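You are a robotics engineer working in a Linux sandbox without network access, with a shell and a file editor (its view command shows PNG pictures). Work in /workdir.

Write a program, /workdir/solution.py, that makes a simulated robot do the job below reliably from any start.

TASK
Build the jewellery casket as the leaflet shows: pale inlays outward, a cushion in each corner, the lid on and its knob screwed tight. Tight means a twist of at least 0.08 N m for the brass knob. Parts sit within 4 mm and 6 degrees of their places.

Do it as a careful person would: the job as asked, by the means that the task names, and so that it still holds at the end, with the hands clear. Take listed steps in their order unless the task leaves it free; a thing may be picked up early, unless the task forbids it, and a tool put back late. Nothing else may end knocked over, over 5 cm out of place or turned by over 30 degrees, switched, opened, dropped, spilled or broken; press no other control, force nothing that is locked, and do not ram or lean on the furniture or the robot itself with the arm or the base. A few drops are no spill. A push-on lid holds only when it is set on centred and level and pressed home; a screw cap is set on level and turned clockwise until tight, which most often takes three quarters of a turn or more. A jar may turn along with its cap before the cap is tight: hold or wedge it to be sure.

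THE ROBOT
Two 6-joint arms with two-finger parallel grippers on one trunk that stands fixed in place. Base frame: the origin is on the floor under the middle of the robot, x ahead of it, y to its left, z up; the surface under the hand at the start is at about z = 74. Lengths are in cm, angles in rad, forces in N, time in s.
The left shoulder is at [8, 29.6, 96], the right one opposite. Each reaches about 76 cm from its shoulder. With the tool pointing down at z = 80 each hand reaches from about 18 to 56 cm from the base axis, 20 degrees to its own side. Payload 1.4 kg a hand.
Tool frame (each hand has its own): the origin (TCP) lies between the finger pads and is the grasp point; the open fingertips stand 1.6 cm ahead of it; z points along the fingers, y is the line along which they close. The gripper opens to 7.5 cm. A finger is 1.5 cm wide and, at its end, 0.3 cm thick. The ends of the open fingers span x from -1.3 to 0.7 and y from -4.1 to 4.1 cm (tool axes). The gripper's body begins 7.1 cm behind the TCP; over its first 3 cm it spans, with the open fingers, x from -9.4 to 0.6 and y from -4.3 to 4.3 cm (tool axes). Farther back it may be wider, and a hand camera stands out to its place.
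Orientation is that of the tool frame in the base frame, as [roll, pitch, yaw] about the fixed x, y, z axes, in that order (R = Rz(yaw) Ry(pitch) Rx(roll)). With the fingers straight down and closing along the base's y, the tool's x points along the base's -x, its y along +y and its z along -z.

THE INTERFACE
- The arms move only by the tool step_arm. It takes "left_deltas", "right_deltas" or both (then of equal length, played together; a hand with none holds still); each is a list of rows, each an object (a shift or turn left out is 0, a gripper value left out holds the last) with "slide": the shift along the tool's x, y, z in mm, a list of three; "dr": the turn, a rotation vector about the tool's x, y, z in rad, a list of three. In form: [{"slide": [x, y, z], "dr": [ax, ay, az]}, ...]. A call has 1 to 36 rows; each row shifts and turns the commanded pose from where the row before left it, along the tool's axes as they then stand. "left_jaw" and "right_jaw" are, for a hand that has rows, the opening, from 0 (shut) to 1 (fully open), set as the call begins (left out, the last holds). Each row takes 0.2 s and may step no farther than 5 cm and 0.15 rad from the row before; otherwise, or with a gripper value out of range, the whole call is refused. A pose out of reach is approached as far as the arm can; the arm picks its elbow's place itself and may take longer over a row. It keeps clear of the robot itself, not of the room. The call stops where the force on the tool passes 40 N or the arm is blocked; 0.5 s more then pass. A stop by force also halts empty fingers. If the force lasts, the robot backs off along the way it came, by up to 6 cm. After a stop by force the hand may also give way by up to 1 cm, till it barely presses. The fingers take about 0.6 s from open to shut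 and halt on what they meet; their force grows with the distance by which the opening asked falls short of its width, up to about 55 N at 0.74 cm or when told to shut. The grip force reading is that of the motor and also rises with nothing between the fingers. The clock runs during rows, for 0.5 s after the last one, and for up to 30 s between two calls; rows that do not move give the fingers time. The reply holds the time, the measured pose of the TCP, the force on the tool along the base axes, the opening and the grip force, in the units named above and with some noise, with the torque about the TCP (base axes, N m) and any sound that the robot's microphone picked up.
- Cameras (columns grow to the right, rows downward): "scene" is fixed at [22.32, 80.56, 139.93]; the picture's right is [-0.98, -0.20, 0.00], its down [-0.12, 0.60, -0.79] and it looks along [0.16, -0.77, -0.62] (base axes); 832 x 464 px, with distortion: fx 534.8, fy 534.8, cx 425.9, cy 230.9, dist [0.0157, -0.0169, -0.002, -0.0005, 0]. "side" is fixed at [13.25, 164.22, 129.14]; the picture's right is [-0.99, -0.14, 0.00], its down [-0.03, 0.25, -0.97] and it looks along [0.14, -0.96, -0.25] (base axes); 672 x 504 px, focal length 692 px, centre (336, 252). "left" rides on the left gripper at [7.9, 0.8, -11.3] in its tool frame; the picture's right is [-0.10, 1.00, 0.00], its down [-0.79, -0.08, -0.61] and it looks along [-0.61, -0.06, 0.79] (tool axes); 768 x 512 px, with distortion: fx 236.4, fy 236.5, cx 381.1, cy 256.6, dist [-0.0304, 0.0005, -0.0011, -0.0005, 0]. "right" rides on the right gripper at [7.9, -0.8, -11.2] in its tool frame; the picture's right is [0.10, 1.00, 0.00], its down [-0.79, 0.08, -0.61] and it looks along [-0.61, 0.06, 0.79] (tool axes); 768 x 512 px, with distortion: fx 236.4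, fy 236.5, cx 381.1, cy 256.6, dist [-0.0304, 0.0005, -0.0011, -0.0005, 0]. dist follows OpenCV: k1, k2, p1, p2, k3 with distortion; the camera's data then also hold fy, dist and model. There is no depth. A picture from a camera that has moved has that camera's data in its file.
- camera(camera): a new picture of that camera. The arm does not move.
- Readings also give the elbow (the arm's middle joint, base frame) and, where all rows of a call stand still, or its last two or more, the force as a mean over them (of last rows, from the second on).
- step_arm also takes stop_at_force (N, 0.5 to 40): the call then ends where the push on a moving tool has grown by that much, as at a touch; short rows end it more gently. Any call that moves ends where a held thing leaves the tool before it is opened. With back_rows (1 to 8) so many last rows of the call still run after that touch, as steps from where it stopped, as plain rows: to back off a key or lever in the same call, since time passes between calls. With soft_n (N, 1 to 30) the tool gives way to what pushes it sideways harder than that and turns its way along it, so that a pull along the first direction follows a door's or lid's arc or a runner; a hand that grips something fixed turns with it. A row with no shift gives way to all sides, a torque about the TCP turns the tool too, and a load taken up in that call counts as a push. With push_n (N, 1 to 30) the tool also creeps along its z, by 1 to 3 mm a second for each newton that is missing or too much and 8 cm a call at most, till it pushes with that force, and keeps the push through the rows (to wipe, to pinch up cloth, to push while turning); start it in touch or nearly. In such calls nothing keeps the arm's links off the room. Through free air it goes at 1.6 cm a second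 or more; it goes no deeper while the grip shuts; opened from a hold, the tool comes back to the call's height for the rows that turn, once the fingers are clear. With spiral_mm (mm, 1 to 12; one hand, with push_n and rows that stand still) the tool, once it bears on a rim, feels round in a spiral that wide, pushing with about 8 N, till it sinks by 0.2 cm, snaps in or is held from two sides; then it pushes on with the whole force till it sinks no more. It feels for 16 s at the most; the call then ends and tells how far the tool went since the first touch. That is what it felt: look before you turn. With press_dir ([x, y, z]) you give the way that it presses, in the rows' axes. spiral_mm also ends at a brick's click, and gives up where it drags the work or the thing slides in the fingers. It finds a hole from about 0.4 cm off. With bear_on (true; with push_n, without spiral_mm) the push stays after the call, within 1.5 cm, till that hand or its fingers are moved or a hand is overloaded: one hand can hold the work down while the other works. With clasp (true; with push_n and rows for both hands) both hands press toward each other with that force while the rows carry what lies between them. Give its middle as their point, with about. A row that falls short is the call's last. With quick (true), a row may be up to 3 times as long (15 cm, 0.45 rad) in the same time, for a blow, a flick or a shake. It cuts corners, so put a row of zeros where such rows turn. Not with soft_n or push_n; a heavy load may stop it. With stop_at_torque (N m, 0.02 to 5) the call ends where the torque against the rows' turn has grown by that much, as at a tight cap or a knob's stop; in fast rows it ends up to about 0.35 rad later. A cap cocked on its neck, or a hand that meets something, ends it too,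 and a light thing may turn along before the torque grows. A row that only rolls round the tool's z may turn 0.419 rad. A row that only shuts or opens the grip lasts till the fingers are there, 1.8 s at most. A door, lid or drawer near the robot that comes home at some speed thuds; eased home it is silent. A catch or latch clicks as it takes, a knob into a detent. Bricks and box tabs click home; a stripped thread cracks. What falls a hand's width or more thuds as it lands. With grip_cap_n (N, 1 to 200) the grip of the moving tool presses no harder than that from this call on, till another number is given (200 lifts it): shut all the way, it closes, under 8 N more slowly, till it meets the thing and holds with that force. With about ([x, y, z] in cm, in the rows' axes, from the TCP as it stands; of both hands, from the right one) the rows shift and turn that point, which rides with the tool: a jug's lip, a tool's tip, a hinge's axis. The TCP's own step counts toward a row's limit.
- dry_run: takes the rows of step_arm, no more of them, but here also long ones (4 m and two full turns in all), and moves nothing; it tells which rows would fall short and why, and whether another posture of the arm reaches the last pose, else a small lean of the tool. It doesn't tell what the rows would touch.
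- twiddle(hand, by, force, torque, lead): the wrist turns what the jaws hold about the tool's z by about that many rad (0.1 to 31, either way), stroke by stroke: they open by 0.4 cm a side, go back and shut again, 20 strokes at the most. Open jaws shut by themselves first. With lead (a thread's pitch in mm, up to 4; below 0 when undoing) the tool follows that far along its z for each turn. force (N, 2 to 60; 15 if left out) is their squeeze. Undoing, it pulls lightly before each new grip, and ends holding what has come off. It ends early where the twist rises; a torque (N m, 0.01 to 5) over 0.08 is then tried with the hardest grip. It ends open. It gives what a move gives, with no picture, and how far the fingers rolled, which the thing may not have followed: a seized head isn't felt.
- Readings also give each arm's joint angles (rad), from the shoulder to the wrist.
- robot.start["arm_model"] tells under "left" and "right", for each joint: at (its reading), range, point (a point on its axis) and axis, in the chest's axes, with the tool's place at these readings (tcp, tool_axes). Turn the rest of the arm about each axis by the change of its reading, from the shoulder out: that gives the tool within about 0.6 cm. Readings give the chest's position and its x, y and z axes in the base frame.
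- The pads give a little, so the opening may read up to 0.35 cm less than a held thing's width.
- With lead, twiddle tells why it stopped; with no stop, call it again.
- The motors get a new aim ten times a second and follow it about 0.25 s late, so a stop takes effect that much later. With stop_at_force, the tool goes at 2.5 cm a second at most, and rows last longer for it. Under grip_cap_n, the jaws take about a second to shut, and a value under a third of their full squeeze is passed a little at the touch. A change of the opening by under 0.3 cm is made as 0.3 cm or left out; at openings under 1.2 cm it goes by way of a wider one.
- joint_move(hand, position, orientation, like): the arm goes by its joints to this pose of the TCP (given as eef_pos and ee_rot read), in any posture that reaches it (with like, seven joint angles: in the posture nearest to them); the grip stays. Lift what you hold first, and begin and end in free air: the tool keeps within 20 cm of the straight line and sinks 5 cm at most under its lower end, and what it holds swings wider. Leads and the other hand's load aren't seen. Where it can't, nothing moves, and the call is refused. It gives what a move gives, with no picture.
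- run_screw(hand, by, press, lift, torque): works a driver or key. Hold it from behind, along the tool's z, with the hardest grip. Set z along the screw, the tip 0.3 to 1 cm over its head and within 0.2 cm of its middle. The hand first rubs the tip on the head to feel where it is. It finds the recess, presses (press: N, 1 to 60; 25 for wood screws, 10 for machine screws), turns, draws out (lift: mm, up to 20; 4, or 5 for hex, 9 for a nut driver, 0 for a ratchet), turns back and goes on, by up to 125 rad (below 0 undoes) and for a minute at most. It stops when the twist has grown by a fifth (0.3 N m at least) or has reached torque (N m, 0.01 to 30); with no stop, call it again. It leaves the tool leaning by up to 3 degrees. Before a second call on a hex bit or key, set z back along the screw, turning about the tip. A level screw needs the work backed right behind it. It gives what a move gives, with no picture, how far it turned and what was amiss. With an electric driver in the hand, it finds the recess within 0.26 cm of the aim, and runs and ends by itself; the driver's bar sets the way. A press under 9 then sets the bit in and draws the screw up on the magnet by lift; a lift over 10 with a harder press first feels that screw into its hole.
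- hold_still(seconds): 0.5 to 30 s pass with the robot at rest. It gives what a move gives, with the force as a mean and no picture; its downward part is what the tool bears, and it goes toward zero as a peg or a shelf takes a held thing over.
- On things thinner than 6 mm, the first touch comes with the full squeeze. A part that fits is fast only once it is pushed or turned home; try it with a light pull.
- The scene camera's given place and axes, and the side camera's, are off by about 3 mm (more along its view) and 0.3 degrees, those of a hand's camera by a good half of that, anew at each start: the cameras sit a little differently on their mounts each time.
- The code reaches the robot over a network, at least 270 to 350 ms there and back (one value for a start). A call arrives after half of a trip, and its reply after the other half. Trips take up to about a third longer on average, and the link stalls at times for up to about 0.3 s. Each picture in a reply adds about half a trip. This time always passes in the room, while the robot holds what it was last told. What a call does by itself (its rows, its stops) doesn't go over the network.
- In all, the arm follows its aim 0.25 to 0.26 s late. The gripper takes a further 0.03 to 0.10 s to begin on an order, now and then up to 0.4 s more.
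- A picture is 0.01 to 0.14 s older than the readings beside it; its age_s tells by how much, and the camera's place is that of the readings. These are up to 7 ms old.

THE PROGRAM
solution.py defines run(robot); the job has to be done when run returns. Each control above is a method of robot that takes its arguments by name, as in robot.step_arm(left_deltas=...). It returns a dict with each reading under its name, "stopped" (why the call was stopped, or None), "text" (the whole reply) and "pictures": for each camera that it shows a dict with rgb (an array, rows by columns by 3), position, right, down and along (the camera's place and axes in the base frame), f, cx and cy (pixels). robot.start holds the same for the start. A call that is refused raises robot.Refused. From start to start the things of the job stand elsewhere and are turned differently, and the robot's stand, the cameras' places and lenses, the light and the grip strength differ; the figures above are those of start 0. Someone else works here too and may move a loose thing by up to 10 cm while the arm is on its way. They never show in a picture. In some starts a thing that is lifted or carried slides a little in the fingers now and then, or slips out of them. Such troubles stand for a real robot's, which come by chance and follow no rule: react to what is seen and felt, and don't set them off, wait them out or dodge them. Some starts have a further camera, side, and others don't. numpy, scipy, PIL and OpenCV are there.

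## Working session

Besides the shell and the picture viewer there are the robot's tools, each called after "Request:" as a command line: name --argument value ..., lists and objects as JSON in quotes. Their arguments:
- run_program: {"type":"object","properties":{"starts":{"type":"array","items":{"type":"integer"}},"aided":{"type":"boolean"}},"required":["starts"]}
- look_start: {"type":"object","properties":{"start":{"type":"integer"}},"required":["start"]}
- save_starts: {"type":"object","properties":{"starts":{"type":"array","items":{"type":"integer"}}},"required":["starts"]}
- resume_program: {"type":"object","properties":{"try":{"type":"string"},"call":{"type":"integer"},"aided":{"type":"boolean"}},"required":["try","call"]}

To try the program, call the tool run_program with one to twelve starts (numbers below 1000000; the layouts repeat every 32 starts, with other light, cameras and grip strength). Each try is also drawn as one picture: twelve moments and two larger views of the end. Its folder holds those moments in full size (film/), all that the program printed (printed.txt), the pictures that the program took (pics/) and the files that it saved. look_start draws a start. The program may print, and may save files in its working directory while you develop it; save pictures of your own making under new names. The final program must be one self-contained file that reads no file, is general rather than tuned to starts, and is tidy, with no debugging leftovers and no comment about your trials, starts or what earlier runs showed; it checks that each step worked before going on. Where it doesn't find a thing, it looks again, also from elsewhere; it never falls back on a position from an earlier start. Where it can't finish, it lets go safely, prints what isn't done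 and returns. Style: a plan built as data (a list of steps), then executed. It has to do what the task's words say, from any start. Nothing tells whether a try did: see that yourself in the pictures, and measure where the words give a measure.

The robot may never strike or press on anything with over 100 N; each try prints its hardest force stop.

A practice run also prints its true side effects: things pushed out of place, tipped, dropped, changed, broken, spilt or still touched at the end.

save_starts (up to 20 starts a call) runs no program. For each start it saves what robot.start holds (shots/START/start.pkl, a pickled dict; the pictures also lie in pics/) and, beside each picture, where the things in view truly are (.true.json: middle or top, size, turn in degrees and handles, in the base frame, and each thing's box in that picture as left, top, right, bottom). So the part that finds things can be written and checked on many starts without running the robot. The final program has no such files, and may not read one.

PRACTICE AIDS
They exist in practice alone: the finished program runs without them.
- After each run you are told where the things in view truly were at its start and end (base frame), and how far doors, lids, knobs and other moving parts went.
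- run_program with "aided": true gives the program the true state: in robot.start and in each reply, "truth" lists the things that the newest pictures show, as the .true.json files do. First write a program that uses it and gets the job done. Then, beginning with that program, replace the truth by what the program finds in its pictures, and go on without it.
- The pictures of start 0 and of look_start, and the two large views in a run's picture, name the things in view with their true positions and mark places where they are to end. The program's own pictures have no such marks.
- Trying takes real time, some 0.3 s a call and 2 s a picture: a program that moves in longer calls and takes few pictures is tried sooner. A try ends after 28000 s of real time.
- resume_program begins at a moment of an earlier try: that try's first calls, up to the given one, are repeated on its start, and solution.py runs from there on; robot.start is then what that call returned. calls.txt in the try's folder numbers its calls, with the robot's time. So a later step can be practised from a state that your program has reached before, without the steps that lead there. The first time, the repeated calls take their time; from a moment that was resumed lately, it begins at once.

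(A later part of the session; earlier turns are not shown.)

```bash
cd /workdir && cat src/hand.py src/kit.py src/room.py
```

```text
from room import *

# ---------------------------------------------------------------- a hand that sees where it is

CAMERA_PLACE = np.array([7.9, 0.78, -11.22])


class Trouble(Exception):
    """A step went wrong in a way that calls for a new look and another attempt."""
    weight = 1


class Missing(Trouble):
    """A part is not found, or not where a hand can take it."""
    weight = 2


class Replan(Trouble):
    """Nothing went wrong, but the step has to be planned anew."""
    weight = 0.25


class Unreachable(Replan):
    """A move was not begun, since the arm could not make it."""


class Hand(Arm):
    """An arm with its camera and what it holds (held, at grip in the tool frame)."""

    def __init__(self, robot, side, world):
        super().__init__(robot, side)
        self.world, self.held, self.grip, self.taken_from = world, None, None, None
        self.sense, picture = 1 if side == 'left' else -1, robot.start['pictures'][side]
        told = View(picture).told
        self.told_mount = frame(CAMERA_PLACE * (1, self.sense, 1), self.chain.forward(self.q)[:3, :3].T @ told[:3, :3])
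        self.mount, self.open_pictures = self.told_mount, []
        self.misreadings, self.bite, self.stickiness = [], BITE.copy(), 0.004
        world.hands.append(self)
        self.catch_up(told)
        self.fit_mount(picture)

    def fit_mount(self, picture):
        """Finds how the camera truly sits from the open fingers, which stay sharp in the mean of the first pictures."""
        if self.gap > 7.4 and len(self.open_pictures) < 5:
            self.open_pictures.append(picture['rgb'])
            view = View({**picture, 'rgb': np.mean(self.open_pictures, 0)})
            view.T, root = self.told_mount, np.diag(np.repeat([1 / 0.15, 1 / 0.003], 3))
            share, _ = align_edges(view, [view], finger_edges, root, (7, 5, 3, 2), self.told_mount)
            if share > 0.5:
                self.mount = view.T
            note('mount', self.side, share, twist(self.told_mount, view.T) * MM)  # dev

    def reaches(self, q, margin=0.04):
        limits = self.chain.limits
        return q[2] > 0.2 + 2 * margin and (q > limits[:, 0] + margin).all() and (q < limits[:, 1] - margin).all()

    def lowest(self, T):
        """Height of the lowest point of the hand and what it holds."""
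        P = hand_corners(self.gap)
        if self.held:
            P = np.vstack([P, apply(self.grip, grid(*self.held.shape.bounds.T))])
        return apply(T, P)[:, 2].min()

    def raised(self, T, height=None):
        """T lifted till all is above that height or the ceiling, and leant as far as it takes to stay within reach."""
        height = self.world.ceiling() if height is None else height
        for _ in range(40):
            T = shifted(T, max(0, height - self.lowest(T)) * Z)
            q = self.joints_for(T)
            if q[2] > 0.33 and q[3] < self.chain.limits[3, 1] - 0.06:
                break
            T = twisted(T, np.r_[0, 0, 0, -0.02 * rz(q[0])[:, 1]])
        return T

    def held_off(self, command):
        """The command, moved forward if it leads a little too near to the robot's body to be played."""
        T = self.chain.forward(command)
        lacking = 0.25 - body_distance(T, self.gap)
        return self.chain.inverse(shifted(T, lacking * X)) if 0 < lacking < 1 else command

    def commands(self, poses):
        """Joint commands that take the tool through true poses, leading every joint by its friction.

        Also gives the joints at the end, and the way that each turned last.
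        """
        q, slack, way, commands = self.q, self.slack, np.zeros(6), []
        last = ([self.tool] + poses)[-2]
        if (np.array(apart(last, poses[-1])) > (0.5, 0.03)).any():
            poses = poses[:-1] + [twisted(last, twist(last, poses[-1]) * f) for f in (0.7, 0.92, 1)]
        for T in poses:
            new = self.joints_for(T, np.clip(slack + (self.joints_for(T, slack) - q) / BACKLASH, -1, 1))
            if not self.reaches(new, 0.01):
                raise Unreachable(f'the {self.side} arm cannot reach that far')
            slack, way = np.clip(slack + (new - q) / BACKLASH, -1, 1), np.clip(way + (new - q) / 0.002, -1, 1)
            q = new
            commands.append(q + self.lead(q, way))
        slight = len(poses) < 12 and apart(self.tool, poses[-1])[0] < 3 and body_distance(poses[-1]) > 5
        if not slight and not self.permits([self.held_off(command) for command in commands]):
            raise Unreachable(f'the {self.side} arm would not be let there')
        return commands, q, way

    def follow(self, poses, free=True, **options):
        """Takes the tool through true poses; where it is free it must arrive, and is left at ease."""
        commands, q, way = self.commands(poses)
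        self.play(commands + free * [commands[-1], q + self.lead(q, 0.5 * way)], **options)
        note('follow', self.side, len(poses), 'q err', ((self.q - q) * 1e3).round(), q=q, got=self.q, way=way, F=self.force)  # dev
        if free and self.short_of(q, 0.8, 0.035):
            way = np.clip((q - self.q) / 0.005, -1, 1)
            self.play([q + self.lead(q, share * way) for share in (1, 1, 1, 0.5)])
            note('made up', ((self.q - q) * 1e3).round())  # dev
        if free and self.short_of(q, 1.8, 0.06):
            self.drift = 1
            raise Trouble(f'the {self.side} arm did not arrive')

    def short_of(self, q, distance, angle):
        return (np.array(apart(self.chain.forward(self.q), self.chain.forward(q))) > (distance, angle)).any()

    def play(self, commands, **options):
        stopped = self.send([self.held_off(command) for command in commands], **options)
        if stopped:
            raise Trouble(f'the {self.side} arm was stopped: {stopped}')

    def go(self, goal, step=1.5, **options):
        """Moves the tool along a straight line."""
        self.follow(between(self.tool, goal, step), **options)

    def route(self, goal, height=None):
        """Poses up, across above everything on the table, and down to the goal."""
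        here = self.tool
        A, B = self.raised(here, height), self.raised(goal, height)
        a, b = self.joints_for(A), self.joints_for(B)
        n = int(max(apart(A, B)[0] / 3, np.abs(b - a).max() / 0.11)) + 2
        across = [self.raised(self.calibration.tool(a + (b - a) * f, self.slack), height)
                  for f in np.interp(np.arange(1, n), (0, 1, n - 1, n), (0, 0.4 / n, 1 - 0.4 / n, 1))]
        for k, T in enumerate(across):
            while body_distance(across[k]) < min(2.5, max(body_distance(A), body_distance(B))):
                across[k] = self.raised(shifted(across[k], 0.3 * X), height)
        up = between(here, A, 1.2) if A[2, 3] > here[2, 3] else []
        down = between(B, goal, 1.2) if B[2, 3] > goal[2, 3] + 0.1 else []
        return [self.raised(T, 0) for T in up + across + [B] + down]

    def travel(self, goal, height=None, **options):
        self.follow(self.route(goal, height), **options)

    def rise(self, height=None):
        """Lifts the hand straight up, clear of everything."""
        poses = [self.raised(T, 0) for T in between(self.tool, self.raised(self.tool, height), 0.8)]
        self.follow(poses, free=False)
        self.rebase(if_astray=True)

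    def catch_up(self, told):
        """Takes in a slip of the joints since the last reading, which the camera's told place shows."""
        T = told @ inv(self.told_mount)
        self.misreadings.append(T[:3, 3] - self.chain.forward(self.q)[:3, 3])
        usual = np.median(self.misreadings, 0)
        if len(self.misreadings) > 3 and np.linalg.norm(self.misreadings[-1] - usual) > 0.09:
            note('slipped', self.side, 10 * (self.misreadings[-1] - usual))  # dev
            self.turn_to(self.chain.inverse(shifted(T, -usual)))

    def look(self, learn=True):
        """Takes a picture and finds from the bench in it where the tool truly is."""
        world, picture = self.world, self.robot.camera(camera=self.side)['pictures'][self.side]
        view = View(picture)
        self.catch_up(view.told)
        self.fit_mount(picture)
        guess = self.tool
        view.T = guess @ self.mount
        view.mask_out([apply(guess, P) for P in gripper_solids(self.gap)], 9)
        if self.held:
            self.held.T = guess @ self.grip
        firm = [b for b in world.bodies if b.firm]
        sights = len(self.calibration.sights)
        for rough in (False, True) if sights > 1 else (True,):
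            view.T = guess @ self.mount
            if rough:
                aim_roughly(view, world.bodies)
            sigma = [1, 1, 1, 0.1, 0.1, 0.1] if rough or sights < 4 else [0.4, 0.4, 0.4, 0.02, 0.02, 0.02]
            share, count = align(view, [view], world.bodies, firm, sigma, (24, 12, 6, 3, 2) if rough else (10, 5, 3, 2))
            view.sure = share > 0.5 and count > 60
            if view.sure:
                break
        if not view.sure:
            view.T = guess @ self.mount
        view.tool = view.T @ inv(self.mount)
        if self.held:
            self.held.T = view.tool @ self.grip
        if view.sure and learn:
            self.calibration.learn(self.q, self.slack, view.tool)
        note('look', self.side, round(share, 2), count, twist(guess, view.tool) * MM, view=view)  # dev
        return view

    def solids(self):
        """The corners of the convex pieces of the whole arm."""
        points, ball = self.chain.joints(self.q)[0], 4.2 * unit(grid(*[(-1, 0, 1)] * 3))
        links = [np.vstack([a + ball, b + ball]) for a, b in zip(points[1:4], points[2:5])]
        return links + [apply(self.tool, P) for P in gripper_solids(self.gap) + [grid(*bounds.T) for bounds in HOUSING[1:]]]

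    def overview(self, aligned=True):
        """A picture from the fixed camera, with both arms masked."""
        world = self.world
        view = View(self.robot.camera(camera='scene')['pictures']['scene'])
        view.T = view.told if world.scene is None else world.scene
        view.mask_out([P for hand in world.hands for P in hand.solids()], 3)
        if not aligned:
            note('scene', view=view)  # dev
            return view
        firm = [b for b in world.bodies if b.firm]
        for reaches in ((4, 2), (10, 6, 3, 2))[world.scene is None:]:
            share, _ = align(view, [view], world.bodies, firm, [1, 1, 1, 0.01, 0.01, 0.01], reaches)
            if share > 0.6:
                break
        world.scene = view.T
        note('scene', round(share, 2), view=view)  # dev
        return view

    def nudge(self, goal, rider=np.eye(4), within=0.03, length=0., landing=True):
        """Brings a frame that rides with the tool over the goal, by jolts of the joints that rub least.

        For a landing it aims so that the shoulder's swing will set the frame down on the goal.
        """
        weight = np.array([100, 100, 0, 10, 10, max(40, 100 * length)])
        log = []  # dev
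        for k in range(16):
            J, miss = self.chain.jacobian(self.q, rider[:3, 3]), twist(self.tool @ rider, goal)
            if landing and miss[2] > -0.25:
                self.swing(0.65 + miss[2], rider)
                log.append('^')  # dev
                continue
            slope = landing * J[:2, 1] / J[2, 1]
            miss[:2], J[:2] = miss[:2] - slope * miss[2], J[:2] - slope[:, None] * J[2]
            off = np.hypot(*miss[:2]) + 0.7 * max(length, 0.4) * abs(miss[5])
            log.append(round(off * 10, 1))  # dev
            if off < within * (1 + k / 12):
                break
            if off > 2.5:
                raise Trouble(f'the {self.side} hand does not come where it is sent')
            A = np.vstack([J[:, LIGHT] * weight[:, None], np.diag([1500, 100, 100, 100])])
            turn = np.linalg.lstsq(A, np.r_[miss * weight, np.zeros(4)], rcond=None)[0]
            way = np.sign(turn) * (np.abs(turn) * np.linalg.norm(A[:6], axis=0) > 40 * within)
            turn = np.abs(turn) + (1 - way * self.slack[LIGHT]) * PLAY[LIGHT]
            before, ease, jolt = self.q, self.command.copy(), np.zeros(6)
            ease[LIGHT] = (self.q + self.lead(self.q, 0))[LIGHT]
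            jolt[LIGHT] = way * (self.bite + np.minimum(turn / JOLT_SHARE, turn + 0.016))
            self.play([ease + jolt, ease + jolt * np.minimum(1, np.bincount(LIGHT, 0.7 * turn) / (np.abs(jolt) + 1e-9))])
            short = (turn - way * (self.q - before)[LIGHT]) * np.abs(way) * (turn < 0.012)
            self.bite = (self.bite + np.clip(0.5 * short, -0.002, 0.002)).clip(BITE - 0.008, BITE + 0.012)
            NOTES.append((STATE['calls'], ('jolt',), dict(side=self.side, q=before, way=way, turn=turn, jolt=jolt, got=self.q - before)))  # dev
        note('nudged', *log, 'hover', -10 * miss[2])  # dev

    def swing(self, rise, rider):
        """Swings the shoulder alone, so far as takes the rider up by that much; after a rise it is left at ease."""
        turn, before = rise / self.chain.jacobian(self.q, rider[:3, 3])[2, 1], self.q[1]
        commands = np.tile(self.command, (8, 1))
        commands[:, 1] = before + self.lead(self.q, np.sign(turn))[1] + np.minimum(np.arange(8) / 4, 1) * turn
        commands[:, 1] -= self.stickiness * (rise > 0)
        commands[-1, 1] = before + turn + self.lead(self.q, 0)[1]
        self.play(commands[:8 if rise > 0 else 6])
        if rise > 0:
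            self.stickiness = np.clip(self.stickiness + 0.4 * (self.q[1] - before - turn), -0.004, 0.02)

    def relax(self):
        """Takes all push off the joints."""
        self.play([self.q + self.lead(self.q, 0)])

    def set_jaw(self, opening, force=200):
        """Opens or shuts the fingers and waits till they are there."""
        stopped = self.send([self.command] * (7 if force < 200 else 4), jaw=opening, grip_cap_n=force)
        if stopped or self.gap > opening + 0.15 and self.squeeze < 0.6 * min(force, 40) or self.gap < opening - 0.3:
            self.play([self.command] * 6, jaw=opening)
        note('jaw', opening, force, '->', self.gap, self.squeeze)  # dev

    def hold(self, body, grip):
        self.held, self.grip, self.load = body, grip, 0.006 * body.shape.volume * Z
        body.firm, self.taken_from = False, body.T

    def let_go(self, opening):
        """Opens the fingers, with the arm at ease."""
        self.held.T = self.tool @ self.grip
        self.held, self.load = None, np.zeros(3)
        self.relax()
        self.set_jaw(opening)
from solid import *

# ---------------------------------------------------------------- the kit
# The bench frame has its origin on the floor under the middle of the casket's base.

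TABLE_Z, MAT_Z, FLOOR_Z, RIM_Z = 74.0, 75.1, 76.7, 81.7
TABLE_EDGE, MAT_X, MAT_Y = -24.7, (-20.5, 11.5), 37.0
HOLE_X, HOLE_Y, SLOT_Y = 5.6, 8.0, 2.6
POST_HALF, POST_TALL, TENON_TALL = 0.89, 6.25, 1.25
PANEL_HALF, PANEL_TALL, DIVIDER_HALF, DIVIDER_TALL = 0.35, 5.0, 0.2, 3.4
STRIP_X, STRIP_Z, STRIP_HOLES = -15.5, 76.4, (-7.5, -2.0, 3.5, 9.0)
RACK_X, RACK_PITCH, RACK_Y, RACK_Z = 8.4, 4.3, 24.5, 76.08
LID_REST, LID_PLUG, LID_TOP, STUD_TOP = (3.7, -25.0, 76.5), 0.62, 1.28, 2.0
LID_Z, CUSHION_TALL = RIM_Z - LID_PLUG, 2.8
CORNERS = ((1, 1), (-1, 1), (-1, -1), (1, -1))


def panel_shape(half_length, grooves):
    """Lies along y with its inlay facing -x and its origin in the middle of its lower edge."""
    voids = [box((0.06, 1), (y - 0.255, y + 0.255), 9) for y in grooves]
    return Shape(cut(box(PANEL_HALF, half_length, (0, PANEL_TALL), WALNUT), *voids)
                 + [box((-PANEL_HALF, -0.3), half_length - 1.58, (1.76, 3.27), MAPLE)])


def divider_shape(half_length, slots, slot_z):
    voids = [box(1, (y - 0.255, y + 0.255), slot_z) for y in slots]
    return Shape(cut(box(DIVIDER_HALF, half_length, (0, DIVIDER_TALL), MAPLE), *voids))


# A post has its origin at the tip of its tenon and its grooves in the faces toward -x and -y.
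POST = Shape(cut(box(POST_HALF, POST_HALF, (TENON_TALL, POST_TALL), WALNUT),
                 box((-2, -0.5), 0.4, 9), box(0.4, (-2, -0.5), 9))
             + [box(0.43, 0.43, (0, TENON_TALL), WALNUT)], 0.3)
LONG_PANEL = panel_shape(7.44, (-SLOT_Y, SLOT_Y))
SHORT_PANEL = panel_shape(5.04, (0,))
LONG_DIVIDER = divider_shape(7.88, (-SLOT_Y, SLOT_Y), (1.67, 9))
CROSS_DIVIDER = divider_shape(5.48, (0,), (-9, 1.73))
RACKED = (LONG_PANEL, LONG_PANEL, SHORT_PANEL, SHORT_PANEL, LONG_DIVIDER, CROSS_DIVIDER, CROSS_DIVIDER)
LID = Shape([box(4.6, 7.0, (0, LID_PLUG), WALNUT), box(6.76, 9.19, (LID_PLUG, LID_TOP), WALNUT),
             box(4.21, 6.6, (LID_TOP - 0.05, LID_TOP), MAPLE)])
CUSHION = Shape([box(*half, (0, CUSHION_TALL), VELVET) for half in ((2.1, 1.1), (1.1, 2.1), (1.75, 1.75))],
                skins=[turned([(2.05, 0), (2.17, 0.3), (2.17, 2.55), (2.0, 2.85)], 3.3)])
KNOB = Shape([box(*half, (1.3, 2.5), BRASS) for half in ((1.15, 0.55), (0.55, 1.15), (0.9, 0.9))]
             + [box(0.55, 0.55, (0, 1.3), BRASS)],
             skins=[turned([(1.22, 1.32), (1.22, 2.24), (0.85, 2.6), (0.36, 2.85)]), turned([(0.7, 0), (0.7, 1.32)])])
# The leaflet has its origin in the middle of its lower edge and leans back toward +x.
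LEAFLET = Shape([box((0, 2), 21.2, (0, 30.5), PAPER)], 0.2)
LEAFLET_LEAN = 28 * DEG
# The shelf that the robot's arms stand on, in the base frame.
PLATFORM = Shape([box((-8, 16.5), 46, (80, 85.3), STEEL)], 0.4)


def bench_shape():
    """The mat, and what is fixed on it: base, cleats, holed strip and rack."""
    boxes = [box(MAT_X, MAT_Y, (TABLE_Z, 75.03), BEECH),
             box((MAT_X[0] + 0.74, MAT_X[1] - 0.74), MAT_Y - 0.73, (74.5, 75.15), FELT)]
    holes = [box((a * HOLE_X - 0.47, a * HOLE_X + 0.47), (b * HOLE_Y - 0.47, b * HOLE_Y + 0.47), 99)
             for a, b in CORNERS]
    boxes += cut(box(7.19, 9.59, (MAT_Z, FLOOR_Z), WALNUT), *holes)
    boxes.append(box(5.0, 6.9, (FLOOR_Z - 0.1, FLOOR_Z), VELVET))
    for a in (-1, 1):
        boxes += [box((a * 7.27, a * 8.25), 4.99, (MAT_Z, 75.87), BEECH),
                  box(3.49, (a * 9.67, a * 10.65), (MAT_Z, 75.87), BEECH)]
    holes = [box((STRIP_X - 0.48, STRIP_X + 0.48), (y - 0.48, y + 0.48), 99) for y in STRIP_HOLES]
    boxes += cut(box((STRIP_X - 1.41, STRIP_X + 1.41), (-8.91, 10.41), (MAT_Z, STRIP_Z), BEECH), *holes)
    for k, shape in enumerate(RACKED):
        middle, half = np.array([RACK_X - k * RACK_PITCH, RACK_Y]), shape.bounds[1, :2]
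        outer, inner = half + (0.54, 0.6), half + 0.05
        boxes += cut(box(*zip(middle - outer, middle + outer), (MAT_Z, RACK_Z), BEECH),
                     box(*zip(middle - inner, middle + inner), 99))
    return Shape(boxes)


BENCH = bench_shape()
# The table, in the frame in which the bench is first found.
TABLE_TOP = Shape([box((TABLE_EDGE, 150), 150, (70, TABLE_Z), TABLE)])
from find import *
from arm import *

# ---------------------------------------------------------------- room for the hand

# The gripper's plate, its body, the camera and the camera's bracket, in the tool frame.
HOUSING = np.array([box((-9.4, 0.8), 5, (-10.1, -5.7))[:2], box((-8.4, 0.8), 4, (-20, -10))[:2],
                    box((5.7, 10.1), 3, (-13.5, -9.1))[:2], box((0, 8), 2, (-13, -10.5))[:2]])
# The points of the hand, beside its fingertips, that the controller keeps away from the robot's own body.
GUARDED = np.array([(9.4, 0, -11.3), (7.9, 0, -15), (-8.6, 0, -11), *grid((-9.4, 0), (-5.2, 5.2), (-4.3,))])


def hand_corners(gap):
    """The outermost points of the hand, in the tool frame."""
    fingers = [grid(s[1:3], side * (gap / 2 + s[3:]), s[:1]) for s in FINGER for side in (-1, 1)]
    return np.vstack(fingers + [grid(*bounds.T) for bounds in HOUSING])


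def outside(excess):
    """Signed distance from a box, given how far points lie beyond it along each axis."""
    return np.linalg.norm(np.maximum(excess, 0), axis=-1) + np.minimum(excess.max(-1), 0)


def hand_distance(P, shut, wide):
    """How far points in the tool frame are from the hand while its gap goes from shut to wide."""
    x, y, z = P[:, 0], np.abs(P[:, 1]), P[:, 2]
    least, most, inner, outer = (np.interp(-z, -FINGER[:, 0], column) for column in FINGER.T[1:])
    excess = np.stack([np.maximum(0.7 * (least - x), x - most), np.maximum(z - FINGER[0, 0], FINGER[-1, 0] - z),
                       np.maximum(shut / 2 + inner - y, y - wide / 2 - outer)], 1)
    housing = np.maximum(HOUSING[:, :1] - P, P - HOUSING[:, 1:])
    return np.minimum(outside(excess), 0.6 * outside(housing).min(0))


def body_distance(T, gap=6.6):
    """About how far a hand at T is from being held back by the platform or an arm's foot."""
    x, y, z = apply(T, np.vstack([GUARDED, grid((0,), (-gap / 2 - 0.2, gap / 2 + 0.2), (1.5,))])).T
    return min(outside(np.c_[x - 17.1, np.abs(y) - 46, z - 86.2]).min(),
               outside(np.c_[np.hypot(x - 6, np.abs(y) - 30) - 6.7, z - 103]).min())


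class World:
    """What is known of the bench and of the things on it."""

    def __init__(self, S):
        self.S, self.bodies = S, [*kit_as_laid_out(S), Body('platform', PLATFORM, np.eye(4))]
        self.table, self.bench = self.bodies[:2]
        self.hands, self.scene, self.doubted = [], None, []

    def parts(self):
        return [b for b in self.bodies if b.name not in ('table', 'bench', 'platform', 'leaflet')]

    def rides(self, body):
        """Whether a part stands safely on the mat."""
        x, y, _ = apply(inv(self.S), body.middle())
        lowest = apply(body.T, body.shape.P)[:, 2].min()
        return lowest > MAT_Z - 0.5 and MAT_X[0] + 0.9 < x < MAT_X[1] and abs(y) < MAT_Y - 0.3

    def move_bench(self, S):
        """Takes note that the mat has come to lie at S, with all that rides on it."""
        for body in filter(self.rides, self.parts()):
            body.T, body.barred, body.stops = S @ inv(self.S) @ body.T, [], []
            body.seat = None if body.seat is None else S @ inv(self.S) @ body.seat
        self.S = self.bench.T = S

    def loose(self, name):
        return [b for b in self.bodies if b.name == name and b.seat is None]

    def fitted(self, name):
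        return [b for b in self.bodies if b.name == name and b.seat is not None]

    def ceiling(self):
        """A height at which a hand passes over all the parts that stand about."""
        parts = [b for b in self.parts() if all(b is not hand.held for hand in self.hands)]
        tops = [b.T[2, 3] + b.shape.bounds[1, 2] + 0.8 * (b.shape is LID) + 1.8 * (b.name == 'lid with knob')
                for b in parts if b.T[2, 2] > 0.5]
        return 1.6 + max([RIM_Z] + tops)

    def cloud(self, about, without=(), within=25):
        """Points on whatever stands near a place."""
        P = np.vstack([apply(b.T, b.shape.P) for b in self.bodies if b not in without])
        return P[(np.linalg.norm(P[:, :2] - about[:2], axis=1) < within) & (P[:, 2] > TABLE_Z + 0.5)]

    def room(self, T, shut, wide, cloud):
        """The least distance of the hand from things as it comes straight down to T, and from the ground."""
        corners = apply(T, hand_corners(wide))
        lo, hi = corners.min(0) - 1.2, corners.max(0) + 1.2
        cloud = cloud[(cloud > lo).all(1) & (cloud[:, :2] < hi[:2]).all(1)]
        P = np.vstack([apply(inv(T), cloud[cloud[:, 2] - lift > lo[2]] - lift * Z) for lift in (0, 1.2, 2.4, 3.6, 5)])
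        return hand_distance(P, shut, wide).min(initial=1.2), (corners[:, 2] - ground(self.S, corners)).min()
```

```bash
cd /workdir && cat src/plan.py && grep -n "def " src/find.py src/see.py src/geom.py
```

```text
from dataclasses import dataclass, replace
from scipy.optimize import linear_sum_assignment
from hand import *

# ---------------------------------------------------------------- the kinds of parts


@dataclass
class Kind:
    """How one kind of part is held and where it goes."""
    shape: Shape
    seats: list       # its places in the bench frame
    turns: int        # in how many ways, turned about z, it sits alike
    pinches: list     # tool poses in its own frame
    width: float      # between the fingers
    opening: float    # of the fingers as they come and go
    gates: list       # height above the seat at which it enters, the parts that take it there, and where
    force: float = 200
    thin: bool = False

    def fits(self, gap):
        """Whether fingers that stand so far apart can be holding it."""
        return max(0.8 * self.width - 0.25, 0.15) < gap < self.width + 0.6


def pinches(places, yaws, pitches, pad=(0, 0, 1.0)):
    """Tool poses that bring a point of the pads to those places, leant about the closing line."""
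    return [frame(place, downward(yaw * DEG, pitch * DEG)) @ frame(-np.array(pad))
            for place in places for yaw in yaws for pitch in pitches]


def both_ways(*angles):
    return [sense * angle for sense in (-1, 1) for angle in angles]


def board(shape, seats, turns, offsets, depth, host, *more_gates):
    """A panel or divider: pinched by its faces near the top and let down into grooves at both ends."""
    thick, long, tall = shape.bounds[1]
    return Kind(shape, [frame((x, y, FLOOR_Z), rz(yaw * DEG)) for x, y, yaw in seats], turns,
                pinches([(0, y, tall - depth) for y in offsets], (-90, 90), range(-30, 41, 10)), 2 * thick,
                2 * thick + 1.6, [(PANEL_TALL, host, [(0, -long), (0, long)]), *more_gates], thin=True)


PAD = frame(1.0 * Z)
SQUARE, ROUND = range(0, 360, 90), range(0, 360, 30)
BY_THE_KNOB = pinches([1.85 * Z], ROUND, range(0, 41, 10), (0, 0, 1.1))
KINDS = {
    'post': Kind(POST, [frame((a * HOLE_X, b * HOLE_Y, FLOOR_Z - TENON_TALL), rz(k * np.pi / 2))
                        for k, (a, b) in enumerate(CORNERS)], 1,
                 pinches([(POST_TALL - 2.2) * Z], SQUARE, range(-30, 41, 5))
                 + pinches([(POST_TALL - 1.6) * Z], SQUARE, both_ways(45, 50, 55, 60, *range(65, 136, 10)), (0, 0, 1.45))
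                 + pinches([(POST_TALL - 1.3) * Z], SQUARE, (-30, -15), (0.7, 0, 1.3))
                 + pinches([3.6 * Z], SQUARE, both_ways(90), (0, 0, 2.0))
                 + pinches([2.5 * Z], SQUARE, both_ways(*range(100, 131, 5)), (0, 0, 1.45)),
                 2 * POST_HALF, 3.3, [(TENON_TALL, None, [])]),
    'long panel': board(LONG_PANEL, [(HOLE_X, 0, 180), (-HOLE_X, 0, 0)], 1, (-4, 0, 4), 1.3, 'post'),
    'short panel': board(SHORT_PANEL, [(0, -HOLE_Y, 90), (0, HOLE_Y, -90)], 1, (-2, 0, 2), 1.3, 'post'),
    'long divider': board(LONG_DIVIDER, [(0, 0, 0)], 2, (-4.4, 0, 4.4), 0.9, 'short panel'),
    'cross divider': board(CROSS_DIVIDER, [(0, -SLOT_Y, 90), (0, SLOT_Y, 90)], 2, (-2.6, -1.5, 1.5, 2.6), 0.8,
                           'long panel', (DIVIDER_TALL, 'long divider', [(0, 0)])),
    'cushion': Kind(CUSHION, [frame((a * 2.7, b * 5.22, FLOOR_Z)) for a, b in CORNERS], 4,
                    pinches([(CUSHION_TALL - 0.6) * Z], SQUARE, range(-30, 41, 10), (0, 0, 1.35))
                    + pinches([(CUSHION_TALL - 0.6) * Z], SQUARE, (-35, -20), (1.1, 0, 1.35)),
                    4.3, 6.2, [(2.9, None, [])], force=8),
    'lid': Kind(LID, [frame(LID_Z * Z)], 2,
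                [H for pitch in range(0, 41, 5) for H in
                 pinches([(LID_TOP + 0.1 + 0.004 * pitch) * Z], ROUND, [pitch], (min(0.025 * pitch, 0.5), 0, 1.6))],
                0.44, 2.0, [(LID_PLUG, 'post', [(a * HOLE_X, b * HOLE_Y) for a, b in CORNERS])]),
    'knob': Kind(KNOB, [frame((LID_Z + LID_TOP) * Z)], 12,
                 BY_THE_KNOB + pinches([1.8 * Z], (0, 180), both_ways(45, 50, 55, 60, 70, 80, 90), (0, 0, 1.1)),
                 2.4, 3.8, [(STUD_TOP - LID_TOP, 'lid', [(0, 0)])], force=20),
}
KINDS['lid with knob'] = replace(KINDS['lid'], pinches=[frame(LID_TOP * Z) @ H for H in BY_THE_KNOB],
                                 width=2.4, opening=3.8, force=25)
# How a fallen post is taken that lies too far off and too much askew to be taken by its sides.
ENDWISE = replace(KINDS['post'], width=POST_TALL, opening=7.5, force=20,
                  pinches=[frame(POST_TALL / 2 * Z, rz(angle * DEG) @ rx(np.pi / 2)) @ H for angle in SQUARE
                           for H in pinches([0 * Z], (0, 180), range(0, 46, 5), (0.1, 0, 1.35))])


def kind_of(body):
    return ENDWISE if body.endwise else KINDS[body.name]


# ---------------------------------------------------------------- choosing hand, pinch and place

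# Where the casket's base is best worked on, and the point of the bench frame that the mat's weight bears on.
WORK_PLACE, MAT_MIDDLE = (46, 4), (-3, 1, 0)


@dataclass
class Move:
    """A hand takes a body by a pinch to a target: a seat if final, else a spot to take it anew from."""
    hand: Hand
    body: Body
    pinch: np.ndarray
    target: np.ndarray
    final: bool


def strain(hand, T, gap=6.6):
    """How near to its limits the arm is with the tool at T; infinite beyond them."""
    q = hand.joints_for(T, np.zeros(6), 2)
    spare = np.minimum(q - hand.chain.limits[:, 0], hand.chain.limits[:, 1] - q)
    spare[2] = q[2] - 0.33
    distance = body_distance(hand.chain.forward(q), gap) if spare.min() > 0.07 else 0
    return ((0.12 / spare) ** 2).sum() + max(0, 2.5 - distance) ** 2 if distance > 0.15 else np.inf


def leant(hand, T, pivot, angle):
    """A board at T, leant toward the arm about the line along it through a point of its own."""
    away = np.sign(T[:2, 0] @ (T[:2, 3] - hand.chain.base[:2]))
    return T @ frame(pivot, ry(-away * angle)) @ frame(-pivot)


def stance(hand, kind, T, pinch, heights, pivot):
    """The least lean at which the hand has the part so high above T, and the strain at it."""
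    for lean in np.arange(0, 29 if kind.thin else 1, 2) * DEG:
        tool = leant(hand, T, pivot, lean) @ pinch
        if hand.chain.inverse(tool)[2] > -0.4:
            total = strain(hand, shifted(tool, max(heights) * Z), kind.opening + 0.6)
            if total < (2.2 if kind.thin else 12):
                return lean, total + strain(hand, shifted(tool, min(heights) * Z), kind.opening + 0.6)
    return 0, np.inf


def skewed(T, pinch, angle):
    """The pose into which closing fingers turn a part at T if they come turned by that angle about the vertical."""
    pad = (T @ pinch @ PAD)[:3, 3]
    return frame(pad, rz(angle)) @ frame(-pad) @ T


def ratings(hands, body, T, final=False, skew=0):
    """For each hand and pinch, how awkward it is to hold the body at T."""
    world, kind = hands[0].world, kind_of(body)
    others, own, wide = world.cloud(T[:3, 3], [body]), apply(T, body.shape.P), kind.opening + 2 * abs(skew)
    heights = (kind.gates[0][0] * (body.name == 'cushion'), kind.gates[0][0] + 0.8) if final else (0, 1.5)
    costs = np.full((len(hands), len(kind.pinches)), np.inf)
    for j, pinch in enumerate(kind.pinches):
        if (T @ pinch)[2, 2] > (-0.74 if final and body.name == 'knob' else -0.45):
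            continue
        pose = skewed(T, pinch, skew)
        tool = shifted(pose @ pinch, (heights[0] + 0.7 * (heights[0] > 0)) * Z)
        for i, hand in enumerate(hands):
            lean, cost = stance(hand, kind, pose, pinch, heights, np.zeros(3) if final else pinch[:3, 3])
            if final and body.name == 'knob':
                cost += strain(hand, T @ frame(R=rz(-45 * DEG)) @ pinch)
            costs[i, j] = cost + lean / DEG * (0.8 if final else 0.3)
        if np.isfinite(costs[:, j]).any():
            room, above = world.room(tool, kind.width, wide - 0.7 * final, others)
            room = min(room, world.room(tool, wide, wide, own)[0] + 0.2 * (body.name != 'cushion'))
            aside = np.hypot(*(pinch @ PAD)[:2, 3]) * (0.15 * kind.thin + 1.5 * (body.name in STREWN))
            looking_away = ramp(tool[:2, 0] @ (world.S[:2, 3] - tool[:2, 3]), 0, 20)
            costs[:, j] += (6 * (1 + tool[2, 2]) + aside + 1.5 * looking_away + (0.5 / room) ** 2
                            if room > 0.15 and above > 0.1 else np.inf)
    return costs


def picking_costs(hands, body, endwise=False):
    """The ratings for taking a part as it lies; a strewn one is taken askew if it cannot well be taken squarely."""
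    best, body.endwise = None, endwise
    for skew in np.array((0, -12, 12, -24, 24, -36, 36) if body.name in STREWN and not endwise else (0,)) * DEG:
        costs = ratings(hands, body, body.T, skew=skew) + 8 * abs(skew)
        for hand, barred in body.barred:
            costs[hands.index(hand), [pinch is barred for pinch in kind_of(body).pinches]] = np.inf
        if best is None or costs.min() < best.min():
            best, body.skew = costs, skew
        if best.min() < 9:
            break
    return best


def free_spots(world, body, rests, count=3):
    """Poses on bare felt, apart from each other, where a part can be set down in one of the given ways."""
    cell, cloud = 0.5, apply(inv(world.S), world.cloud(world.S[:3, 3], [body], 60))
    xs, ys = np.arange(MAT_X[0], MAT_X[1], cell), np.arange(-MAT_Y, MAT_Y, cell)
    free = np.pad(np.ones((len(xs) - 2, len(ys) - 2), np.uint8), 1)
    for x, y, z in cloud[cloud[:, 2] > MAT_Z + 0.3]:
        cv2.circle(free, (round((y - ys[0]) / cell), round((x - xs[0]) / cell)), round(0.25 * (z - MAT_Z) / cell), 0, -1)
    for b in (b for b in world.bodies if b is not body and b.name in ('lid', 'bench')):
        half = (7.2, 9.6) if b.name == 'bench' else b.shape.bounds[1, :2]
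        corners = apply(inv(world.S) @ b.T, np.c_[np.array(CORNERS) * half, np.zeros(4)])
        cv2.fillConvexPoly(free, np.round((corners[:, 1::-1] - (ys[0], xs[0])) / cell).astype(np.int32), 0)
    clear = np.pad(cell * cv2.distanceTransform(free, cv2.DIST_L2, 5), 40)
    P, poses = apply(world.S, grid(xs, ys, (MAT_Z,))).reshape(len(xs), len(ys), 3), []
    for rest in rests:
        cells = np.unique(np.round(apply(rest, body.shape.P)[:, :2] / cell).astype(int) + 40, axis=0)
        room = np.min([clear[i:i + len(xs), j:j + len(ys)] for i, j in cells], 0)
        worth = np.where(room > 1.1, np.minimum(room, 3.5), -99) - 0.06 * np.hypot(P[..., 0] - 38, P[..., 1])
        for _ in range(count):
            if worth.max() > -50:
                spot = P[np.unravel_index(worth.argmax(), worth.shape)]
                poses.append(frame(spot, world.S[:3, :3]) @ rest)
                worth[np.linalg.norm(P - spot, axis=2) < 9] = -99
    return poses


def standing_spots(world, body):
    """Upright poses on bare felt; a toppled knob is stood on the lid, where there is room for the leaning hand."""
    if body.name == 'knob' and fallen(body) and world.fitted('lid'):
        return [world.S @ frame((0, y, LID_Z + LID_TOP), rz(yaw * DEG)) for y in (-4.5, 4.5) for yaw in ROUND]
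    turn = 360 // min(KINDS[body.name].turns, 4)
    return free_spots(world, body, [frame(R=rz(yaw * DEG)) for yaw in range(0, turn, 45)])


def lying_spots(world, body):
    """Poses of a fallen part on bare felt with the same face up."""
    roll = max(SQUARE, key=lambda angle: (body.T[:3, :3] @ rz(-angle * DEG))[2] @ -X)
    return free_spots(world, body, [lying(body.shape, 0 * Z, yaw * DEG, 0, roll * DEG) for yaw in ROUND])


def cheapest(hands, body, targets, totals, final=False):
    """The move that costs least by a table of targets, hands and pinches; None if none is possible."""
    if not np.isfinite(totals).any():
        return None
    k, i, j = np.unravel_index(np.argmin(totals), np.shape(totals))
    return Move(hands[i], body, kind_of(body).pinches[j], targets[k], final)


def detour(hands, body, picking, placing):
    """The first leg of the best way to a seat by way of new holds on spots that were not tried yet, or None."""
    world, goals = hands[0].world, [(costs, 0) for costs in placing]
    for spots in (standing_spots, lying_spots)[:1 + fallen(body)]:
        poses = [T for T in spots(world, body) if all(np.any(np.array(apart(T, old)) > (1.5, 0.2)) for old in body.stops)]
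        stops = [ratings(hands, body, T) for T in poses]
        for _ in range(2):
            rests = [min((costs + goal).min() + rest for goal, rest in goals) + 5 for costs in stops]
            goals += zip(stops, rests)
        move = cheapest(hands, body, poses, [picking + costs + rest for costs, rest in zip(stops, rests)])
        if move:
            return move
    if body.name == 'post' and fallen(body):
        picking = picking_costs(hands, body, endwise=True)
        return cheapest(hands, body, poses, [picking + ratings(hands, body, T) + rest for T, rest in zip(poses, rests)])
    return None


def free_seats(world, name):
    """The seats of that kind that are still empty, the farthest first."""
    seats = [world.S @ seat for seat in KINDS[name].seats]
    return sorted((T for T in seats if all(apart(T, b.seat)[0] > 1 for b in world.fitted(name))), key=lambda T: -T[0, 3])


def choose(hands, bodies):
    """The next move for one of these parts of a kind, or None if none can be brought nearer its seat."""
    if not bodies:
        return None
    world, name = hands[0].world, bodies[0].name
    turns = [frame(R=rz(2 * np.pi * k / KINDS[name].turns)) for k in range(KINDS[name].turns)]
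    seats = [[T @ turn for turn in turns] for T in free_seats(world, name)]
    picking = np.array([picking_costs(hands, body) for body in bodies])
    placing = np.array([[ratings(hands, bodies[0], T, True) for T in turned_ways] for turned_ways in seats])
    totals = placing[:, None] + picking[None, :, None]
    leaning = [name == 'cushion' and not flat_level(world.S, b.middle()) for b in bodies]
    best = np.where(leaning, np.inf, totals.min((2, 3, 4)))
    stuck = np.isinf(picking).all((1, 2))
    pairs = zip(*linear_sum_assignment(np.minimum(best, 25) + 25 * stuck))
    for s, b in sorted(pairs, key=lambda pair: best[pair] < 25 or upright(bodies[pair[1]].T)):
        note('choose', name, s, b, best)  # dev
        if best[s, b] < 25:
            return cheapest(hands, bodies[b], seats[s], totals[s, b], True)
        move = (fallen(bodies[b]) or not stuck[b]) and detour(hands, bodies[b], picking[b], placing[s])
        if move:
            return move
    return None


def shelve(hands, body):
    """A move that stands the part on bare felt, or None."""
    return detour(hands, body, picking_costs(hands, body), [0])


def working_shift(world):
    """How far the mat has still to be slid for all on it to be in easy reach, and to leave room for all behind it."""
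    x, y, _ = world.S[:3, 3]
    behind = any(fallen(post) and post.middle()[0] > x + MAT_X[1] for post in world.loose('post'))
    nearer = x - WORK_PLACE[0] + 3 * behind
    if nearer < -4.5:
        return 2.8 * X
    return np.array([-nearer, np.clip(WORK_PLACE[1] - y, 0.4 * nearer, 1.2 * nearer), 0]) * (nearer > 2.5)


def in_the_way(world, shift):
    """The loose parts that the mat would shove or drag off the table as it slides by that much."""
    def swept(body):
        x, y, _ = apply(inv(world.S) @ body.T, body.shape.P).T
        return shift[0] < 0 and (x.min() < MAT_X[0] + 6 or y.max() > MAT_Y - 1) or shift[0] > 0 and x.max() > MAT_X[1]

    return [b for b in world.parts() if not world.rides(b) and swept(b)]


def best_haul(hands, shift):
    """The hand, and its pose on the holed strip, that slides the mat by that much most easily and most squarely."""
    world, options = hands[0].world, []
    cloud = world.cloud(apply(world.S, STRIP_X * X), [world.bench], 30)
    places = [(STRIP_X, y, STRIP_Z - 0.35) for y in np.arange(-7.5, 9.1, 1.5)]
    for pinch in pinches(places, (-90, 90), range(-20, 21, 10)):
        T = world.S @ pinch
        room, above = world.room(T, 2.8, 4.4, cloud)
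        askew = np.cross(T[:3, 3] - apply(world.S, MAT_MIDDLE), unit(shift))[2]
        if room > 0.25 and above > 0.1:
            options += [(sum(strain(hand, shifted(T, d)) for d in (0 * Z, 3 * Z, shift, shift + 3 * Z)) / 2
                         + (askew / 4) ** 2 + (0.6 / room) ** 2 + 12 * (1 + T[2, 2]), hand, T) for hand in hands]
    cost, hand, T = min(options, key=lambda option: option[0], default=(np.inf, None, None))
    note('haul', cost, hand and hand.side, hand and apply(inv(world.S), T[:3, 3]), hand and T[:3, 0], shift)  # dev
    if np.isinf(cost):
        raise Trouble('no hand can get hold of the mat')
    return hand, T
src/find.py:9:def kit_as_laid_out(S):
src/find.py:17:def find_bench(view):
src/find.py:27:    def pose(x):
src/find.py:30:    def score(x):
src/find.py:45:def ramp(x, zero, one):
src/find.py:49:def ground(S, P, bodies=()):
src/find.py:57:def flat_level(S, P):
src/find.py:63:def clues(view, bodies):
src/find.py:77:    def near(*materials):
src/find.py:93:def support(sights, P, kind):
src/find.py:106:def find_leaflet(S, views, bodies):
src/find.py:111:    def pose(x):
src/find.py:114:    def best_of(options):
src/find.py:126:def candidates(S, sights, bodies, name):
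src/find.py:137:    def filled(points, least=-1):
src/find.py:176:def overlaps(body, others):
src/find.py:185:def grounded(S, body, bodies):
src/find.py:191:def upright(T):
src/find.py:195:def fallen(body):
src/find.py:199:def lying(shape, place, yaw, lift=0., roll=0.):
src/find.py:205:def resting_poses(S, body, bodies, closely=False):
src/find.py:226:def turn_by_grooves(post, views, bodies, evidence):
src/find.py:248:def onto_button(cushion, view, bodies, reach=1.0):
src/find.py:266:def scatter(span, step=0.15):
src/find.py:270:def stand_on_ground(S, body, views, bodies, sigma):
src/find.py:282:def on_the_ground(T, shift=0.4, turn=0.3):
src/find.py:287:def refine(S, body, views, bodies, starts=None, span=0.3):
src/find.py:308:def find_loose(S, views, bodies, name, shape, count):
src/see.py:18:    def __init__(self, picture):
src/see.py:28:    def pixels(self, C):
src/see.py:38:    def project(self, P):
src/see.py:41:    def rays(self, uv):
src/see.py:48:    def shows(self, P, margin=3):
src/see.py:60:    def colours(self):
src/see.py:64:    def yellowness(self):
src/see.py:69:    def sample(self, uv, image=None):
src/see.py:73:    def mask_out(self, solids, margin):
src/see.py:81:def gripper_solids(gap):
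src/see.py:90:def tone(colour):
src/see.py:96:def outline(view, skins):
src/see.py:113:def visible_edges(view, bodies, wanted, room=2.0):
src/see.py:142:def finger_edges(view):
src/see.py:151:def find_edges(view, P, normal, step, reach):
src/see.py:153:    def profile(at, offsets):
src/see.py:178:def tones_across(view, body, P, normal, shifts):
src/see.py:185:def align_brass(knob, views, bodies, root, prior):
src/see.py:198:def align(thing, views, bodies, wanted, sigma, reaches):
src/see.py:212:def align_edges(thing, views, edges, root, reaches, prior):
src/see.py:214:    def misses(T):
src/see.py:242:def agreement(body, views, bodies, shifts=np.zeros((1, 3))):
src/see.py:255:def merit(body, views, bodies):
src/see.py:261:def best_fit(body, views, bodies, starts, shifts, sigma, tries=3):
src/see.py:274:def felt_and_velvet(view):
src/see.py:280:def aim_roughly(view, bodies, span=0.14):
src/see.py:294:    def score(T):
src/geom.py:12:def expm(v):
src/geom.py:16:def logm(R):
src/geom.py:20:def rx(a):
src/geom.py:25:def ry(a):
src/geom.py:30:def rz(a):
src/geom.py:35:def frame(p=(0, 0, 0), R=None):
src/geom.py:43:def inv(T):
src/geom.py:47:def apply(T, P):
src/geom.py:51:def moved(T, x):
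src/geom.py:56:def shifted(T, d):
src/geom.py:61:def twisted(T, x):
src/geom.py:66:def twist(A, B):
src/geom.py:71:def apart(A, B):
src/geom.py:77:def between(A, B, step=1.5, turn=0.1):
src/geom.py:84:def downward(yaw=0., pitch=0., roll=0.):
src/geom.py:89:def heading(T):
src/geom.py:93:def unit(v):
src/geom.py:97:def grid(*axes):
```

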